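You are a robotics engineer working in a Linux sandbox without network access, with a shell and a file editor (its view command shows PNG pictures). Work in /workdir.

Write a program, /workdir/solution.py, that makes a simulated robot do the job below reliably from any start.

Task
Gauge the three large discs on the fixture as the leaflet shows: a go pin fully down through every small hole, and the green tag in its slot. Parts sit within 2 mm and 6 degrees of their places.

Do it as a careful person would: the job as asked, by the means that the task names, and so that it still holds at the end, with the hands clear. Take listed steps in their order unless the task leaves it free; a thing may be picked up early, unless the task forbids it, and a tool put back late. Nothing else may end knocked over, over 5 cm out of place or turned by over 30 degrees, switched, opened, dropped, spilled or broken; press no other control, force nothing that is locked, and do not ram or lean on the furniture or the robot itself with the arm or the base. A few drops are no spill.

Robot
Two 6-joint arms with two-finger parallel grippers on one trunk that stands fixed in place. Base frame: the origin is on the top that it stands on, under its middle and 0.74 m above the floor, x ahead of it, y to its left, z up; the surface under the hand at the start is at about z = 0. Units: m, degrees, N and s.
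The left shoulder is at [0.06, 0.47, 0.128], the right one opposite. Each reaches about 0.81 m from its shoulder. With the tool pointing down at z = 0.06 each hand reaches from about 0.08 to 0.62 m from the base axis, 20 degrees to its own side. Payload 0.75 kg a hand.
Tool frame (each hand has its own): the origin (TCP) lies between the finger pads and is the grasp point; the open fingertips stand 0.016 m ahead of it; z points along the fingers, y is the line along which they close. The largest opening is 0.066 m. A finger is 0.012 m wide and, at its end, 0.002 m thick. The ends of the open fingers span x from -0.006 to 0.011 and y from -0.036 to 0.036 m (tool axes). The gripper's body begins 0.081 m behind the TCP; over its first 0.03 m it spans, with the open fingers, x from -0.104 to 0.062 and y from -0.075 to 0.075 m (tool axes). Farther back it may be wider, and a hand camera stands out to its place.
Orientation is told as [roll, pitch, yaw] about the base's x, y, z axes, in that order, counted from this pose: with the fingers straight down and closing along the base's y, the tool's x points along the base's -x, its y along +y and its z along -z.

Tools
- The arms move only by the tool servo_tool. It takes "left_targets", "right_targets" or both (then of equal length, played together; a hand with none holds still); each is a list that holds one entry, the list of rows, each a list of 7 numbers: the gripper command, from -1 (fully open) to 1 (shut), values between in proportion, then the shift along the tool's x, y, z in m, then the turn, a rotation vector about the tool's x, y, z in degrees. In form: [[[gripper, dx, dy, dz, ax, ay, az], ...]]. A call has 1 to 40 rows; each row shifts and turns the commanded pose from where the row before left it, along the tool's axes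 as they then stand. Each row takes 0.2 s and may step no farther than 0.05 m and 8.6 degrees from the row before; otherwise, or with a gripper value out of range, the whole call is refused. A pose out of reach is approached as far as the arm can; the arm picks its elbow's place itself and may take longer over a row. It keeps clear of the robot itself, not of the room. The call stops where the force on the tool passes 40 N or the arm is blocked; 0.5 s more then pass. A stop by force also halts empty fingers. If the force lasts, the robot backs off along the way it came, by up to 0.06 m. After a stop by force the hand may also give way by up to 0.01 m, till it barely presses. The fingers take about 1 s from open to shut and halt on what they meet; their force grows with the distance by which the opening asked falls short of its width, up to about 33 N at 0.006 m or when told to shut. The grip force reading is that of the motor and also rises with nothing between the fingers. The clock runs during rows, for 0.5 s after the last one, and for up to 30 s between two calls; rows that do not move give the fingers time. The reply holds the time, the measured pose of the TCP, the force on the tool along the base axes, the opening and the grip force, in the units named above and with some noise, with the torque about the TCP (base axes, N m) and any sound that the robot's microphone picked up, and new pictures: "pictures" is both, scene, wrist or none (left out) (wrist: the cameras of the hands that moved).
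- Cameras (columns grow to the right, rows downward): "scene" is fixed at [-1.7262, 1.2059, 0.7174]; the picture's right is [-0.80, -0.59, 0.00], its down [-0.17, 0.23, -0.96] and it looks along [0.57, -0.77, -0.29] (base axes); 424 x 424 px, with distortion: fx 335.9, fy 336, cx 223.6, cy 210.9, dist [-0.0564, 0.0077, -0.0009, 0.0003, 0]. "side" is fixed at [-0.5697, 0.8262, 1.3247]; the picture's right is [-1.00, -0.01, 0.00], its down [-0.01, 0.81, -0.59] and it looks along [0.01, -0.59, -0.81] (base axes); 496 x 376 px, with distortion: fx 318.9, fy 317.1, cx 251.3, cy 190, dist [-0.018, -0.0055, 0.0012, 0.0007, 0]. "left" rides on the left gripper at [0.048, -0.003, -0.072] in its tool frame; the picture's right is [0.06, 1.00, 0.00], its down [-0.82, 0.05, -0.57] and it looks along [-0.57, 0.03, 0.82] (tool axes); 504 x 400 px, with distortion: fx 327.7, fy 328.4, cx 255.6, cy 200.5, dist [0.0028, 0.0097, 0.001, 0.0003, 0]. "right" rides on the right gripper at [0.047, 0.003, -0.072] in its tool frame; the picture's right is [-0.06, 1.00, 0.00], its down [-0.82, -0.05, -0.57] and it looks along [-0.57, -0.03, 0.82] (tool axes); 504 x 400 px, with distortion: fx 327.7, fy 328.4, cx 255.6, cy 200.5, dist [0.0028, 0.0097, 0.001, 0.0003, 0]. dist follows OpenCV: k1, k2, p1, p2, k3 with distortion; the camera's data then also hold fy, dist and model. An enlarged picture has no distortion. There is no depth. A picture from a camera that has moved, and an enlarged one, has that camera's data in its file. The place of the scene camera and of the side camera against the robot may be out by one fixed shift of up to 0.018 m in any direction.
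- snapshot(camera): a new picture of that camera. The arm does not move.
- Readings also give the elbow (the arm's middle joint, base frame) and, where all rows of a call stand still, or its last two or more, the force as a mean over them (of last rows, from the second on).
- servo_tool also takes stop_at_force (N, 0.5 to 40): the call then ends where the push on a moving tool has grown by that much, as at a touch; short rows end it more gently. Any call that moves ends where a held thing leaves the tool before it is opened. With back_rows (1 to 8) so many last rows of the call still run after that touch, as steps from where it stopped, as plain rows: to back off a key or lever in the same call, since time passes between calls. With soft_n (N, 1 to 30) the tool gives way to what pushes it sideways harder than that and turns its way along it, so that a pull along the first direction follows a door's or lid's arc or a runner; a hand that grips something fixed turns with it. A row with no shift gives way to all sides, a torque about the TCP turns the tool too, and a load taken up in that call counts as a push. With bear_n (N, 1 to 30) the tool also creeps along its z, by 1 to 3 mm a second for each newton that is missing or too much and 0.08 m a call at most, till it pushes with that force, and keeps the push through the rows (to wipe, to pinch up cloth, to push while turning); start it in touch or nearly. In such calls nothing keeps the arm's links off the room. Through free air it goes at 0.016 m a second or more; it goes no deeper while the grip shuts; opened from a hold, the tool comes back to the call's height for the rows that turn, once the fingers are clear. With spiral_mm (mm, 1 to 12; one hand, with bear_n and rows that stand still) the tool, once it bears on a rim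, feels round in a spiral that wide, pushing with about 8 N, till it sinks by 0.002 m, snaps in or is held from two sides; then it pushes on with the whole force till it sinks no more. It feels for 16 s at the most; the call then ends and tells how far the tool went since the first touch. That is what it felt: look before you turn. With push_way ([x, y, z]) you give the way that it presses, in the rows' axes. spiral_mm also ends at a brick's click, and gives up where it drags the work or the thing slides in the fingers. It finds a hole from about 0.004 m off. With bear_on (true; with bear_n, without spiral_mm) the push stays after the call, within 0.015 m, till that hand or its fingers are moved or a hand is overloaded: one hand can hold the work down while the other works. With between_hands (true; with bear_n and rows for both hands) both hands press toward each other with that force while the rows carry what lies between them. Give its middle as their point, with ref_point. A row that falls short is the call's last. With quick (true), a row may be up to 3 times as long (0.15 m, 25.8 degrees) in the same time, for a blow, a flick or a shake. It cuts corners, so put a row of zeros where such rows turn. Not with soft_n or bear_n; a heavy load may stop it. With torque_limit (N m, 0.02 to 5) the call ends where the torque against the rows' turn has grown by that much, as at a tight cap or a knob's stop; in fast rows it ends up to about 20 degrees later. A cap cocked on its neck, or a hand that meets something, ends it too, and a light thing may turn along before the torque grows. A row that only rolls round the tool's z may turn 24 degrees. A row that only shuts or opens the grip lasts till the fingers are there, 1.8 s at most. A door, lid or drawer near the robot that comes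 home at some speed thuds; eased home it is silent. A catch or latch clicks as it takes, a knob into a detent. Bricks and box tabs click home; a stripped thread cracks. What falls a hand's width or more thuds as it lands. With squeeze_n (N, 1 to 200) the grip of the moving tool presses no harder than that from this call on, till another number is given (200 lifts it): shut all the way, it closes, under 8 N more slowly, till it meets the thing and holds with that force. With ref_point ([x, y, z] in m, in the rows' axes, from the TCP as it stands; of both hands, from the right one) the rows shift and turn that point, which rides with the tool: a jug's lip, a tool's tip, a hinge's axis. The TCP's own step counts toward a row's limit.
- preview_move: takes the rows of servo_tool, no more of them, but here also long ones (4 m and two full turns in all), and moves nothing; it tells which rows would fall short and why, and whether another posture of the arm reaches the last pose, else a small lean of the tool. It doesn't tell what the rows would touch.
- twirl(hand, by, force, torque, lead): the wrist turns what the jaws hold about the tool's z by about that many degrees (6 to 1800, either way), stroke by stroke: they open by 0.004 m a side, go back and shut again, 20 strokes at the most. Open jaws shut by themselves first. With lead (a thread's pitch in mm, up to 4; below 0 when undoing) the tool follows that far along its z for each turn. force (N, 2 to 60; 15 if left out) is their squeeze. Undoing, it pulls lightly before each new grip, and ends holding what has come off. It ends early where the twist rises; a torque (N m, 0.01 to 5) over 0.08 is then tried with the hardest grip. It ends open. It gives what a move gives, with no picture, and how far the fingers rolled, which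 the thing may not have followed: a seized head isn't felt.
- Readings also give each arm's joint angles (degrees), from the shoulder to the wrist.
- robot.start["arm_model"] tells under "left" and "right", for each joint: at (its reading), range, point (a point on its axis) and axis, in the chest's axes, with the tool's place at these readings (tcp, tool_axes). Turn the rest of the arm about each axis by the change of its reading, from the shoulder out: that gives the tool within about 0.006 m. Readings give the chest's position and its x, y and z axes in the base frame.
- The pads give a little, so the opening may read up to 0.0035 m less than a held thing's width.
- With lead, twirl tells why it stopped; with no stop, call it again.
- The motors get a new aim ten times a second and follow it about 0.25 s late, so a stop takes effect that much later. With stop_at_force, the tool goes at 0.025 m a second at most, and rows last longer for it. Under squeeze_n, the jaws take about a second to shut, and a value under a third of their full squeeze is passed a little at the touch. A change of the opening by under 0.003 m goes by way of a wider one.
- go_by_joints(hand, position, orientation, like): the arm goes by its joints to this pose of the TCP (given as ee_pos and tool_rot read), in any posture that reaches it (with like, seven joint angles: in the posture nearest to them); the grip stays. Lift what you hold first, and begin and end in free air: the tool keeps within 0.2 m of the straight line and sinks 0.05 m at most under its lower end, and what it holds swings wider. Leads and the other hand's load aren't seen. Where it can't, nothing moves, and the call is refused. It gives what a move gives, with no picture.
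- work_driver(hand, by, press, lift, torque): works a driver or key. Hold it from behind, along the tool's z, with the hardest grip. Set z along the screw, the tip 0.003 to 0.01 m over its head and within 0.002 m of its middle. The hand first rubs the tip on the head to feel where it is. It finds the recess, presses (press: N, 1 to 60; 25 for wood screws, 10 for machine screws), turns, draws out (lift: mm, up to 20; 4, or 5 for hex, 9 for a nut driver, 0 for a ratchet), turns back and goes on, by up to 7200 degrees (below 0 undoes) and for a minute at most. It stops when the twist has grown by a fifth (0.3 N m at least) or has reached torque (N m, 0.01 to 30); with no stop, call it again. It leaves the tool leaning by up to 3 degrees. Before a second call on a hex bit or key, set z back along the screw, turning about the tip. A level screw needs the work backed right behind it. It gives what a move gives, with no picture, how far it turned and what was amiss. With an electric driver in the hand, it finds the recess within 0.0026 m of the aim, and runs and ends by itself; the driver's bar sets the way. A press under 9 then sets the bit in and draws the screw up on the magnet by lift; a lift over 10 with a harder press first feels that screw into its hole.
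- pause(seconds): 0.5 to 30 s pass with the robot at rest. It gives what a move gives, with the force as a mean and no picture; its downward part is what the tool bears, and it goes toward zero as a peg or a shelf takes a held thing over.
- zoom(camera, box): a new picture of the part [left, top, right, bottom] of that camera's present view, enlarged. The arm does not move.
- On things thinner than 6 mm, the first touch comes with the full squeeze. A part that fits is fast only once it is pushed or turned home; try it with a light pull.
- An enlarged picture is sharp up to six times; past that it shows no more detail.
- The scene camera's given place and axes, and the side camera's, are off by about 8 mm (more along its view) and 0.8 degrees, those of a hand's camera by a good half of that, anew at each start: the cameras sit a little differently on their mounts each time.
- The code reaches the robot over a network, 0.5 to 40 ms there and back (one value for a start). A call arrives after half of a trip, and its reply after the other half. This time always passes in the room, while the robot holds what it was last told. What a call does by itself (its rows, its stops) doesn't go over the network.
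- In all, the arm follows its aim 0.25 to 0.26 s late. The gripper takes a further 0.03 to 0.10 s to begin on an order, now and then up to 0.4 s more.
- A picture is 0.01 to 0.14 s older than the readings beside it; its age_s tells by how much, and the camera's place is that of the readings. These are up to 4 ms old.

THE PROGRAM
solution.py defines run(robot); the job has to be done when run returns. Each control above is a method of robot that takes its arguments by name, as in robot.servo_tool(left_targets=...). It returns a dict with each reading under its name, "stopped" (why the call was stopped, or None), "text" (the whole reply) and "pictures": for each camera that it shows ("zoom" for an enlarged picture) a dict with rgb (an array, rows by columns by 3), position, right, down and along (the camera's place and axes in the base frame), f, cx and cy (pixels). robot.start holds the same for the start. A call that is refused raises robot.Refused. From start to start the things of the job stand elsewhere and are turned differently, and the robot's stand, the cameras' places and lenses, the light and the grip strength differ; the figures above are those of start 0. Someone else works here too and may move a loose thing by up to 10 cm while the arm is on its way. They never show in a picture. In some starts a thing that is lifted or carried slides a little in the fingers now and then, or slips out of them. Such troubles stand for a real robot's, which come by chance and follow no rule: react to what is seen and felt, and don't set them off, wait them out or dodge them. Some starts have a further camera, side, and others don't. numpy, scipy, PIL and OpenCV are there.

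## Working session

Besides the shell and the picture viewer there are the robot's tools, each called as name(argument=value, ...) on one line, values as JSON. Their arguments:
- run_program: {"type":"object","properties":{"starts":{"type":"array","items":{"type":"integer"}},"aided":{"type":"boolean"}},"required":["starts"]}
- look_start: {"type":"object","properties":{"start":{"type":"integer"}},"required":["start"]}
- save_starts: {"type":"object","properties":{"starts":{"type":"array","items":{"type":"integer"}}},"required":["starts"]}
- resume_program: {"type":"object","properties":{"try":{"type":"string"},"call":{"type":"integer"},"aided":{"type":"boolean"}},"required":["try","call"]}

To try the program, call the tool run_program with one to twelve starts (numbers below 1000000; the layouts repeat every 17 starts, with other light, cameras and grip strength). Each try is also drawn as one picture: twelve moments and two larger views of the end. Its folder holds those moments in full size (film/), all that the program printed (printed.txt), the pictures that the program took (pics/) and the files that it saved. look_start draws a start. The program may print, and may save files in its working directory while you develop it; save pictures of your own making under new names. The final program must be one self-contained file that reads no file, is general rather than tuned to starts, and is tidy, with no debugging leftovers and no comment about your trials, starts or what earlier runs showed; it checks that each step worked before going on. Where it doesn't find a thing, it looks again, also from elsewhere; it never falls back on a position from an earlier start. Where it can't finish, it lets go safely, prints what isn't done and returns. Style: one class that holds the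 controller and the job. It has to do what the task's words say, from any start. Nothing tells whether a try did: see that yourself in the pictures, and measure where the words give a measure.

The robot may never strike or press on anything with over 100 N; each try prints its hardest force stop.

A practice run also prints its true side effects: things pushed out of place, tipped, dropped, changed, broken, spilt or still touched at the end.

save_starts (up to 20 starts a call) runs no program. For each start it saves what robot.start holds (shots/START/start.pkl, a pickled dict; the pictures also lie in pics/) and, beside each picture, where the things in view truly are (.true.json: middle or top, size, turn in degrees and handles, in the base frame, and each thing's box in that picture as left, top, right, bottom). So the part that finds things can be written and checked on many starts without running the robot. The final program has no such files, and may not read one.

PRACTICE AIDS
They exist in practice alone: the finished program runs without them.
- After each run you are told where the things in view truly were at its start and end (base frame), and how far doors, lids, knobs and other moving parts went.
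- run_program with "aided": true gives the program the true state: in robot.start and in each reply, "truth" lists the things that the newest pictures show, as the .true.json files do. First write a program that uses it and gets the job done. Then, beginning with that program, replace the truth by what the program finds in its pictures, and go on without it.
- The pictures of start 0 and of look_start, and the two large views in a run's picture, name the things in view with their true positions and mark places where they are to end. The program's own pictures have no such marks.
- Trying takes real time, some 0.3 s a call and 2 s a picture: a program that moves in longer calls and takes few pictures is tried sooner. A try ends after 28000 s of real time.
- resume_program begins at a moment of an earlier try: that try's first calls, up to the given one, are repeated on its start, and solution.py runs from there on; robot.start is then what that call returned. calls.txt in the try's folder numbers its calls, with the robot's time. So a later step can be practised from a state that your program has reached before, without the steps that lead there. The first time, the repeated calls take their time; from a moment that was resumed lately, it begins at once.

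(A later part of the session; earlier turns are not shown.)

run_program(starts=[312,313,314,315,316,1017,1018,1019,1020,1021,1015,1016])

```text
start 312: the program ran to its end; ended at 582 s after 487 calls; force stops 0; side effects: none; picture: runs/032_start312/film.png
truly, at the start (base frame, m): gauged tag middle [0.106, 0.255, 0.041], turned -72.0 degrees; large flange disc middle [0.011, 0.306, 0.027], turned -20.0 degrees; large flange disc middle [0.035, 0.23, 0.027], turned 43.0 degrees; large flange disc middle [0.083, 0.329, 0.027], turned -64.0 degrees; leaflet middle [0.347, 0.072, 0.133], turned -92.0 degrees; gauge fixture middle [0.158, -0.01, 0.02], turned -90.0 degrees; pin rack middle [0.12, -0.28, 0.009], turned -101.0 degrees; disc stand middle [0.057, 0.279, 0.016], turned -72.0 degrees
truly, at the end (base frame, m): gauged tag middle [0.168, -0.124, 0.048], turned -90.0 degrees; large flange disc middle [0.158, 0.02, 0.035], turned 0.0 degrees; go pin middle [0.174, -0.06, 0.044], turned -69.0 degrees; large flange disc middle [0.158, -0.06, 0.035], turned 0.0 degrees; large flange disc middle [0.158, 0.1, 0.035], turned -120.0 degrees; go pin middle [0.15, -0.073, 0.044], turned -126.0 degrees; pin rack middle [0.122, -0.28, 0.009], turned -100.0 degrees; disc stand middle [0.057, 0.279, 0.016], turned -73.0 degrees; gearbox cover middle [0.133, 0.635, 0.008], turned -86.0 degrees; leaflet middle [0.347, 0.072, 0.133], turned -92.0 degrees; ring gear middle [0.228, 0.78, 0.009], turned -98.0 degrees; ring gear middle [0.128, 0.78, 0.009], turned -84.0 degrees; gauge fixture middle [0.158, -0.01, 0.02], turned -90.0 degrees
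Done: three discs, nine pins and the tag are seated.

start 313: the program ran to its end; ended at 674 s after 531 calls; force stops 0; side effects: none; picture: runs/032_start313/film.png
truly, at the start (base frame, m): gauged tag middle [0.328, 0.313, 0.041], turned -114.0 degrees; large flange disc middle [0.291, 0.415, 0.027], turned -62.0 degrees; large flange disc middle [0.259, 0.342, 0.027], turned 1.0 degrees; large flange disc middle [0.36, 0.384, 0.027], turned -106.0 degrees; go pin middle [0.305, -0.202, 0.03], turned -103.0 degrees; go pin middle [0.297, -0.237, 0.03], turned -103.0 degrees; go pin middle [0.289, -0.272, 0.03], turned -103.0 degrees; pin rack middle [0.262, -0.229, 0.009], turned -103.0 degrees; leaflet middle [0.531, 0.092, 0.133], turned -94.0 degrees; gauge fixture middle [0.258, 0.04, 0.02], turned -90.0 degrees; disc stand middle [0.307, 0.364, 0.016], turned -114.0 degrees
truly, at the end (base frame, m): gauged tag middle [0.268, -0.073, 0.048], turned -90.0 degrees; large flange disc middle [0.258, 0.07, 0.035], turned -120.0 degrees; large flange disc middle [0.258, -0.01, 0.035], turned 0.0 degrees; go pin middle [0.274, -0.01, 0.044], turned 15.0 degrees; large flange disc middle [0.258, 0.15, 0.035], turned -120.0 degrees; go pin middle [0.25, -0.023, 0.044], turned -61.0 degrees; disc stand middle [0.306, 0.364, 0.016], turned -114.0 degrees; pin rack middle [0.263, -0.229, 0.009], turned -103.0 degrees; gearbox cover middle [0.233, 0.685, 0.008], turned -86.0 degrees; gauge fixture middle [0.258, 0.04, 0.02], turned -90.0 degrees; leaflet middle [0.531, 0.092, 0.133], turned -94.0 degrees
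Done: three discs, nine pins and the tag are seated.

start 314: the program ran to its end; ended at 857 s after 688 calls; force stops 0; side effects: none; picture: runs/032_start314/film.png
truly, at the start (base frame, m): gauged tag middle [0.37, 0.332, 0.041], turned -73.0 degrees; large flange disc middle [0.276, 0.386, 0.027], turned -21.0 degrees; large flange disc middle [0.299, 0.309, 0.027], turned 42.0 degrees; go pin middle [0.289, -0.262, 0.03], turned -119.0 degrees; go pin middle [0.272, -0.294, 0.03], turned -119.0 degrees; gauge fixture middle [0.308, 0.04, 0.02], turned -90.0 degrees; pin rack middle [0.24, -0.276, 0.009], turned -119.0 degrees; disc stand middle [0.321, 0.357, 0.016], turned -73.0 degrees; leaflet middle [0.607, -0.007, 0.133], turned -97.0 degrees
truly, at the end (base frame, m): gauged tag middle [0.318, -0.072, 0.048], turned 90.0 degrees; large flange disc middle [0.308, 0.07, 0.035], turned -120.0 degrees; go pin middle [0.3, 0.004, 0.044], turned -50.0 degrees; go pin middle [0.3, 0.084, 0.044], turned -41.0 degrees; large flange disc middle [0.308, -0.01, 0.035], turned 0.0 degrees; go pin middle [0.324, -0.01, 0.044], turned -30.0 degrees; large flange disc middle [0.308, 0.15, 0.035], turned -120.0 degrees; go pin middle [0.3, -0.024, 0.044], turned -80.0 degrees; go pin middle [0.3, 0.057, 0.044], turned -121.0 degrees; pin rack middle [0.242, -0.275, 0.009], turned -119.0 degrees; disc stand middle [0.321, 0.357, 0.016], turned -73.0 degrees; gearbox cover middle [0.283, 0.685, 0.008], turned -86.0 degrees; gauge fixture middle [0.308, 0.04, 0.02], turned -90.0 degrees
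Done: three discs, nine pins and the tag are seated.

start 315: the program ran to its end; ended at 1148 s after 933 calls; force stops 1, the hardest at 40 N; side effects: none; picture: runs/032_start315/film.png
truly, at the start (base frame, m): gauged tag middle [0.307, 0.261, 0.041], turned -104.0 degrees; large flange disc middle [0.252, 0.355, 0.027], turned -52.0 degrees; large flange disc middle [0.233, 0.277, 0.027], turned 11.0 degrees; go pin middle [0.243, -0.323, 0.03], turned -68.0 degrees; go pin middle [0.256, -0.357, 0.03], turned -68.0 degrees; large flange disc middle [0.325, 0.337, 0.027], turned -96.0 degrees; go pin middle [0.262, -0.276, 0.03], turned -68.0 degrees; go pin middle [0.276, -0.31, 0.03], turned -68.0 degrees; go pin middle [0.29, -0.343, 0.03], turned -68.0 degrees; leaflet middle [0.489, 0.099, 0.133], turned -93.0 degrees; gauge fixture middle [0.258, -0.01, 0.02], turned -90.0 degrees; pin rack middle [0.243, -0.323, 0.009], turned -68.0 degrees; disc stand middle [0.277, 0.308, 0.016], turned -104.0 degrees
truly, at the end (base frame, m): gauged tag middle [0.268, -0.123, 0.048], turned 89.0 degrees; large flange disc middle [0.258, 0.02, 0.035], turned -120.0 degrees; go pin middle [0.25, 0.086, 0.044], turned 0.0 degrees; go pin middle [0.274, 0.1, 0.044], turned -79.0 degrees; go pin middle [0.25, 0.114, 0.044], turned -79.0 degrees; large flange disc middle [0.258, -0.06, 0.035], turned 0.0 degrees; go pin middle [0.25, 0.007, 0.044], turned -9.0 degrees; go pin middle [0.274, 0.02, 0.044], turned -21.0 degrees; go pin middle [0.25, 0.034, 0.044], turned -55.0 degrees; large flange disc middle [0.258, 0.1, 0.035], turned -120.0 degrees; go pin middle [0.25, -0.074, 0.044], turned -69.0 degrees; go pin middle [0.274,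 -0.06, 0.044], turned 5.0 degrees; go pin middle [0.25, -0.046, 0.044], turned -41.0 degrees; pin rack middle [0.244, -0.322, 0.009], turned -67.0 degrees; disc stand middle [0.277, 0.307, 0.016], turned -104.0 degrees; thumb nut middle [0.328, 0.605, 0.008], turned -90.0 degrees
Done: three discs, nine pins and the tag are seated.

start 316: the program ran to its end; ended at 645 s after 516 calls; force stops 0; side effects: none; picture: runs/032_start316/film.png
truly, at the start (base frame, m): gauged tag middle [0.251, 0.298, 0.041], turned -75.0 degrees; large flange disc middle [0.159, 0.355, 0.027], turned -23.0 degrees; large flange disc middle [0.179, 0.277, 0.027], turned 40.0 degrees; large flange disc middle [0.232, 0.374, 0.027], turned -67.0 degrees; leaflet middle [0.447, -0.054, 0.133], turned -80.0 degrees; gauge fixture middle [0.158, 0.04, 0.02], turned -90.0 degrees; pin rack middle [0.091, -0.257, 0.009], turned -106.0 degrees; disc stand middle [0.203, 0.325, 0.016], turned -75.0 degrees
truly, at the end (base frame, m): gauged tag middle [0.168, -0.074, 0.048], turned -90.0 degrees; large flange disc middle [0.158, 0.07, 0.035], turned 0.0 degrees; go pin middle [0.15, -0.023, 0.044], turned -151.0 degrees; large flange disc middle [0.158, -0.01, 0.035], turned 0.0 degrees; go pin middle [0.174, -0.01, 0.044], turned -105.0 degrees; large flange disc middle [0.158, 0.15, 0.035], turned -120.0 degrees; disc stand middle [0.203, 0.325, 0.016], turned -76.0 degrees; pin rack middle [0.091, -0.256, 0.009], turned -106.0 degrees; gearbox cover middle [0.133, 0.685, 0.008], turned -86.0 degrees; gauge fixture middle [0.158, 0.04, 0.02], turned -90.0 degrees; leaflet middle [0.447, -0.054, 0.133], turned -80.0 degrees
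Done: three discs, nine pins and the tag are seated.

start 1017: the program ran to its end; ended at 710 s after 560 calls; force stops 0; side effects: none; picture: runs/032_start1017/film.png
truly, at the start (base frame, m): gauged tag middle [0.256, 0.317, 0.041], turned -99.0 degrees; large flange disc middle [0.193, 0.405, 0.027], turned -47.0 degrees; go pin middle [0.228, -0.212, 0.03], turned -95.0 degrees; large flange disc middle [0.181, 0.326, 0.027], turned 16.0 degrees; go pin middle [0.264, -0.215, 0.03], turned -95.0 degrees; large flange disc middle [0.268, 0.394, 0.027], turned -91.0 degrees; leaflet middle [0.437, 0.062, 0.133], turned -88.0 degrees; pin rack middle [0.261, -0.251, 0.009], turned -95.0 degrees; disc stand middle [0.222, 0.36, 0.016], turned -99.0 degrees; gauge fixture middle [0.158, 0.04, 0.02], turned -90.0 degrees
truly, at the end (base frame, m): gauged tag middle [0.168, -0.073, 0.048], turned -90.0 degrees; large flange disc middle [0.158, 0.07, 0.035], turned -120.0 degrees; large flange disc middle [0.158, -0.01, 0.035], turned 0.0 degrees; go pin middle [0.174, -0.01, 0.044], turned 0.0 degrees; large flange disc middle [0.158, 0.15, 0.035], turned -120.0 degrees; go pin middle [0.15, -0.023, 0.044], turned -99.0 degrees; disc stand middle [0.222, 0.36, 0.016], turned -99.0 degrees; pin rack middle [0.261, -0.251, 0.009], turned -96.0 degrees; thumb nut middle [0.228, 0.655, 0.008], turned -90.0 degrees; gearbox cover middle [0.133, 0.685, 0.008], turned -86.0 degrees; thumb nut middle [0.228, 0.72, 0.008], turned -90.0 degrees; gauge fixture middle [0.158, 0.04, 0.02], turned -90.0 degrees; leaflet middle [0.437, 0.062, 0.133], turned -88.0 degrees
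Done: three discs, nine pins and the tag are seated.

start 1018: the program ran to its end; ended at 618 s after 507 calls; force stops 0; side effects: none; picture: runs/032_start1018/film.png
truly, at the start (base frame, m): gauged tag middle [0.232, 0.272, 0.041], turned -86.0 degrees; large flange disc middle [0.151, 0.345, 0.027], turned -34.0 degrees; large flange disc middle [0.157, 0.265, 0.027], turned 29.0 degrees; large flange disc middle [0.226, 0.35, 0.027], turned -78.0 degrees; leaflet middle [0.461, -0.047, 0.133], turned -80.0 degrees; gauge fixture middle [0.258, -0.01, 0.02], turned -90.0 degrees; pin rack middle [0.152, -0.237, 0.009], turned -92.0 degrees; disc stand middle [0.189, 0.307, 0.016], turned -86.0 degrees
truly, at the end (base frame, m): gauged tag middle [0.268, -0.123, 0.048], turned -90.0 degrees; large flange disc middle [0.258, 0.02, 0.035], turned 0.0 degrees; large flange disc middle [0.258, -0.06, 0.035], turned 0.0 degrees; go pin middle [0.274, -0.06, 0.044], turned -30.0 degrees; large flange disc middle [0.258, 0.1, 0.035], turned -120.0 degrees; go pin middle [0.25, -0.073, 0.044], turned -61.0 degrees; disc stand middle [0.19, 0.307, 0.016], turned -86.0 degrees; pin rack middle [0.153, -0.237, 0.009], turned -91.0 degrees; gearbox cover middle [0.233, 0.635, 0.008], turned -86.0 degrees; thumb nut middle [0.328, 0.67, 0.008], turned -90.0 degrees; ring gear middle [0.228, 0.78, 0.009], turned -84.0 degrees; ring gear middle [0.328, 0.78, 0.009], turned -98.0 degrees; gauge fixture middle [0.258, -0.01, 0.02], turned -90.0 degrees
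Done: three discs, nine pins and the tag are seated.

start 1019: the program ran to its end; ended at 655 s after 527 calls; force stops 0; side effects: none; picture: runs/032_start1019/film.png
truly, at the start (base frame, m): gauged tag middle [0.111, 0.266, 0.041], turned -67.0 degrees; large flange disc middle [0.012, 0.309, 0.027], turned -15.0 degrees; large flange disc middle [0.043, 0.235, 0.027], turned 48.0 degrees; large flange disc middle [0.081, 0.338, 0.027], turned -59.0 degrees; leaflet middle [0.396, -0.018, 0.133], turned -99.0 degrees; gauge fixture middle [0.108, -0.01, 0.02], turned -90.0 degrees; pin rack middle [0.089, -0.273, 0.009], turned -116.0 degrees; disc stand middle [0.059, 0.285, 0.016], turned -67.0 degrees
truly, at the end (base frame, m): gauged tag middle [0.118, -0.123, 0.048], turned -90.0 degrees; large flange disc middle [0.108, 0.02, 0.035], turned 0.0 degrees; go pin middle [0.1, -0.073, 0.044], turned -88.0 degrees; large flange disc middle [0.108, -0.06, 0.035], turned 120.0 degrees; go pin middle [0.124, -0.06, 0.044], turned -109.0 degrees; large flange disc middle [0.108, 0.1, 0.035], turned -1.0 degrees; pin rack middle [0.09, -0.273, 0.009], turned -115.0 degrees; thumb nut middle [0.178, 0.605, 0.008], turned -90.0 degrees; disc stand middle [0.06, 0.285, 0.016], turned -67.0 degrees; thumb nut middle [0.178, 0.67, 0.008], turned -90.0 degrees; gearbox cover middle [0.083, 0.635, 0.008], turned -86.0 degrees; ring gear middle [0.178, 0.78, 0.009], turned -98.0 degrees; ring gear middle [0.078, 0.78, 0.009], turned -84.0 degrees; leaflet middle [0.396, -0.018, 0.133], turned -99.0 degrees; gauge fixture middle [0.108, -0.01, 0.02], turned -90.0 degrees
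Done: three discs, nine pins and the tag are seated.

start 1020: the program ran to its end; ended at 649 s after 513 calls; force stops 0; side effects: none; picture: runs/032_start1020/film.png
truly, at the start (base frame, m): gauged tag middle [0.199, 0.208, 0.041], turned -102.0 degrees; large flange disc middle [0.142, 0.3, 0.027], turned -50.0 degrees; large flange disc middle [0.125, 0.221, 0.027], turned 13.0 degrees; large flange disc middle [0.215, 0.284, 0.027], turned -94.0 degrees; pin rack middle [0.227, -0.349, 0.009], turned -124.0 degrees; leaflet middle [0.463, -0.185, 0.133], turned -92.0 degrees; gearbox cover middle [0.183, 0.585, 0.008], turned -86.0 degrees; ring gear middle [0.278, 0.73, 0.009], turned -98.0 degrees; disc stand middle [0.168, 0.253, 0.016], turned -102.0 degrees; ring gear middle [0.178, 0.73, 0.009], turned -84.0 degrees; gauge fixture middle [0.208, -0.06, 0.02], turned -90.0 degrees
truly, at the end (base frame, m): gauged tag middle [0.218, -0.173, 0.048], turned -90.0 degrees; large flange disc middle [0.208, -0.03, 0.035], turned -120.0 degrees; go pin middle [0.2, -0.096, 0.044], turned -50.0 degrees; large flange disc middle [0.208, -0.11, 0.035], turned 0.0 degrees; go pin middle [0.224, -0.11, 0.044], turned -10.0 degrees; large flange disc middle [0.208, 0.05, 0.035], turned -120.0 degrees; go pin middle [0.2, -0.123, 0.044], turned -63.0 degrees; pin rack middle [0.23, -0.347, 0.009], turned -124.0 degrees; disc stand middle [0.168, 0.253, 0.016], turned -102.0 degrees; gearbox cover middle [0.183, 0.585, 0.008], turned -86.0 degrees; leaflet middle [0.463, -0.185, 0.133], turned -92.0 degrees; ring gear middle [0.178, 0.73, 0.009], turned -84.0 degrees; ring gear middle [0.278, 0.73, 0.009], turned -98.0 degrees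; gauge fixture middle [0.208, -0.06, 0.02], turned -90.0 degrees
Done: three discs, nine pins and the tag are seated.

start 1021: the program ran to its end; ended at 585 s after 488 calls; force stops 0; side effects: none; picture: runs/032_start1021/film.png
truly, at the start (base frame, m): gauged tag middle [0.31, 0.251, 0.041], turned -76.0 degrees; large flange disc middle [0.219, 0.308, 0.027], turned -24.0 degrees; go pin middle [0.248, -0.256, 0.03], turned -68.0 degrees; go pin middle [0.261, -0.289, 0.03], turned -68.0 degrees; go pin middle [0.275, -0.323, 0.03], turned -68.0 degrees; large flange disc middle [0.238, 0.231, 0.027], turned 39.0 degrees; go pin middle [0.282, -0.242, 0.03], turned -68.0 degrees; go pin middle [0.295, -0.276, 0.03], turned -68.0 degrees; go pin middle [0.308, -0.309, 0.03], turned -68.0 degrees; large flange disc middle [0.291, 0.327, 0.027], turned -68.0 degrees; go pin middle [0.315, -0.229, 0.03], turned -68.0 degrees; go pin middle [0.328, -0.263, 0.03], turned -68.0 degrees; go pin middle [0.342, -0.296, 0.03], turned -68.0 degrees; leaflet middle [0.513, -0.001, 0.133], turned -95.0 degrees; gauge fixture middle [0.258, -0.01, 0.02], turned -90.0 degrees; pin rack middle [0.295, -0.276, 0.009], turned -68.0 degrees
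truly, at the end (base frame, m): gauged tag middle [0.268, -0.123, 0.048], turned -90.0 degrees; large flange disc middle [0.258, 0.02, 0.035], turned 0.0 degrees; go pin middle [0.25, 0.086, 0.044], turned -9.0 degrees; large flange disc middle [0.258, -0.06, 0.035], turned 0.0 degrees; go pin middle [0.25, 0.007, 0.044], turned -19.0 degrees; go pin middle [0.274, 0.02, 0.044], turned -40.0 degrees; large flange disc middle [0.258, 0.1, 0.035], turned -120.0 degrees; go pin middle [0.25, -0.073, 0.044], turned -30.0 degrees; go pin middle [0.274, -0.06, 0.044], turned -39.0 degrees; disc stand middle [0.262, 0.278, 0.016], turned -76.0 degrees; pin rack middle [0.295, -0.276, 0.009], turned -69.0 degrees; thumb nut middle [0.328, 0.605, 0.008], turned -90.0 degrees; gearbox cover middle [0.233, 0.635, 0.008], turned -86.0 degrees; thumb nut middle [0.328, 0.67, 0.008], turned -90.0 degrees; ring gear middle [0.228, 0.78, 0.009], turned -84.0 degrees; ring gear middle [0.328, 0.78, 0.009], turned -98.0 degrees
Done: three discs, nine pins and the tag are seated.

start 1015: the program ran to its end; ended at 678 s after 532 calls; force stops 0; side effects: none; picture: runs/032_start1015/film.png
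truly, at the start (base frame, m): gauged tag middle [0.074, 0.2, 0.041], turned -123.0 degrees; large flange disc middle [0.053, 0.306, 0.027], turned -71.0 degrees; large flange disc middle [0.01, 0.239, 0.027], turned -8.0 degrees; large flange disc middle [0.116, 0.266, 0.027], turned -115.0 degrees; thumb nut middle [0.228, 0.555, 0.008], turned -90.0 degrees; pin rack middle [0.128, -0.314, 0.009], turned -82.0 degrees; thumb nut middle [0.228, 0.62, 0.008], turned -90.0 degrees; gearbox cover middle [0.133, 0.585, 0.008], turned -86.0 degrees; ring gear middle [0.228, 0.73, 0.009], turned -98.0 degrees
truly, at the end (base frame, m): gauged tag middle [0.168, -0.173, 0.048], turned -90.0 degrees; large flange disc middle [0.158, -0.03, 0.035], turned -120.0 degrees; large flange disc middle [0.158, -0.11, 0.035], turned -1.0 degrees; go pin middle [0.174, -0.11, 0.044], turned 33.0 degrees; large flange disc middle [0.158, 0.05, 0.035], turned -120.0 degrees; go pin middle [0.15, -0.123, 0.044], turned -121.0 degrees; pin rack middle [0.128, -0.314, 0.009], turned -82.0 degrees; thumb nut middle [0.228, 0.555, 0.008], turned -90.0 degrees; gearbox cover middle [0.133, 0.585, 0.008], turned -86.0 degrees; thumb nut middle [0.228, 0.62, 0.008], turned -90.0 degrees; disc stand middle [0.061, 0.252, 0.016], turned -123.0 degrees; ring gear middle [0.228, 0.73, 0.009], turned -98.0 degrees; ring gear middle [0.128, 0.73, 0.009], turned -84.0 degrees; gauge fixture middle [0.158, -0.06, 0.02], turned -90.0 degrees; leaflet middle [0.414, 0.053, 0.133], turned -99.0 degrees
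Done: three discs, nine pins and the tag are seated.

start 1016: the program ran to its end; ended at 630 s after 505 calls; force stops 0; side effects: none; picture: runs/032_start1016/film.png
truly, at the start (base frame, m): gauged tag middle [0.23, 0.218, 0.041], turned -84.0 degrees; large flange disc middle [0.147, 0.287, 0.027], turned -32.0 degrees; large flange disc middle [0.156, 0.208, 0.027], turned 31.0 degrees; go pin middle [0.287, -0.325, 0.03], turned -94.0 degrees; go pin middle [0.285, -0.361, 0.03], turned -94.0 degrees; go pin middle [0.282, -0.397, 0.03], turned -94.0 degrees; large flange disc middle [0.222, 0.295, 0.027], turned -76.0 degrees; go pin middle [0.323, -0.328, 0.03], turned -94.0 degrees; go pin middle [0.32, -0.364, 0.03], turned -94.0 degrees; go pin middle [0.318, -0.399, 0.03], turned -94.0 degrees; leaflet middle [0.478, 0.038, 0.133], turned -102.0 degrees; pin rack middle [0.285, -0.361, 0.009], turned -94.0 degrees; gauge fixture middle [0.258, -0.06, 0.02], turned -90.0 degrees; disc stand middle [0.187, 0.251, 0.016], turned -84.0 degrees
truly, at the end (base frame, m): gauged tag middle [0.268, -0.173, 0.048], turned -90.0 degrees; large flange disc middle [0.258, -0.03, 0.035], turned 0.0 degrees; go pin middle [0.274, 0.05, 0.044], turned -31.0 degrees; go pin middle [0.25, 0.064, 0.044], turned -50.0 degrees; large flange disc middle [0.258, -0.11, 0.035], turned 0.0 degrees; go pin middle [0.274, -0.03, 0.044], turned -21.0 degrees; large flange disc middle [0.258, 0.05, 0.035], turned -120.0 degrees; go pin middle [0.25, -0.123, 0.044], turned -90.0 degrees; go pin middle [0.274, -0.11, 0.044], turned -51.0 degrees; pin rack middle [0.285, -0.361, 0.009], turned -94.0 degrees; disc stand middle [0.187, 0.251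, 0.016], turned -84.0 degrees; gearbox cover middle [0.233, 0.585, 0.008], turned -86.0 degrees; thumb nut middle [0.328, 0.555, 0.008], turned -90.0 degrees; thumb nut middle [0.328, 0.62, 0.008], turned -90.0 degrees; ring gear middle [0.228, 0.73, 0.009], turned -84.0 degrees; ring gear middle [0.328, 0.73, 0.009], turned -98.0 degrees
Done: three discs, nine pins and the tag are seated.
```

```bash
cd /workdir && ls && ls runs | tail -15 && ls runs/032_start314 && cat runs/032_start314/printed.txt | tail -30 && cat runs/032_start315/printed.txt | tail -30
```

```text
__pycache__
base.py
drops.py
ed.py
fake.py
final_1.py
g1.py
g2.py
g3.py
g4.py
g4b.py
g5.py
g6.py
g7.py
geo.py
lag.py
mk.sh
mkresume.py
mont.py
my
nt.sh
off.py
pics
pl.py
runs
shots
show.py
sm.py
solution.py
src
start0
t1.py
t10.py
t11.py
t12.py
t13.py
t14.py
t15.py
t16.py
t17.py
t18.py
t19.py
t2.py
t20.py
t21.py
t22.py
t23.py
t24.py
t25.py
t26.py
t27.py
t28.py
t29.py
t3.py
t30.py
t31.py
t32.py
t33.py
t34.py
t35.py
t4.py
t5.py
t6.py
t7.py
t8.py
t9.py
031_start309
031_start310
031_start311
032_start1015
032_start1016
032_start1017
032_start1018
032_start1019
032_start1020
032_start1021
032_start312
032_start313
032_start314
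032_start315
032_start316
calls.txt
film
film.png
pics
printed.txt
solution.py
Done: three discs, nine pins and the tag are seated.
Done: three discs, nine pins and the tag are seated.
```

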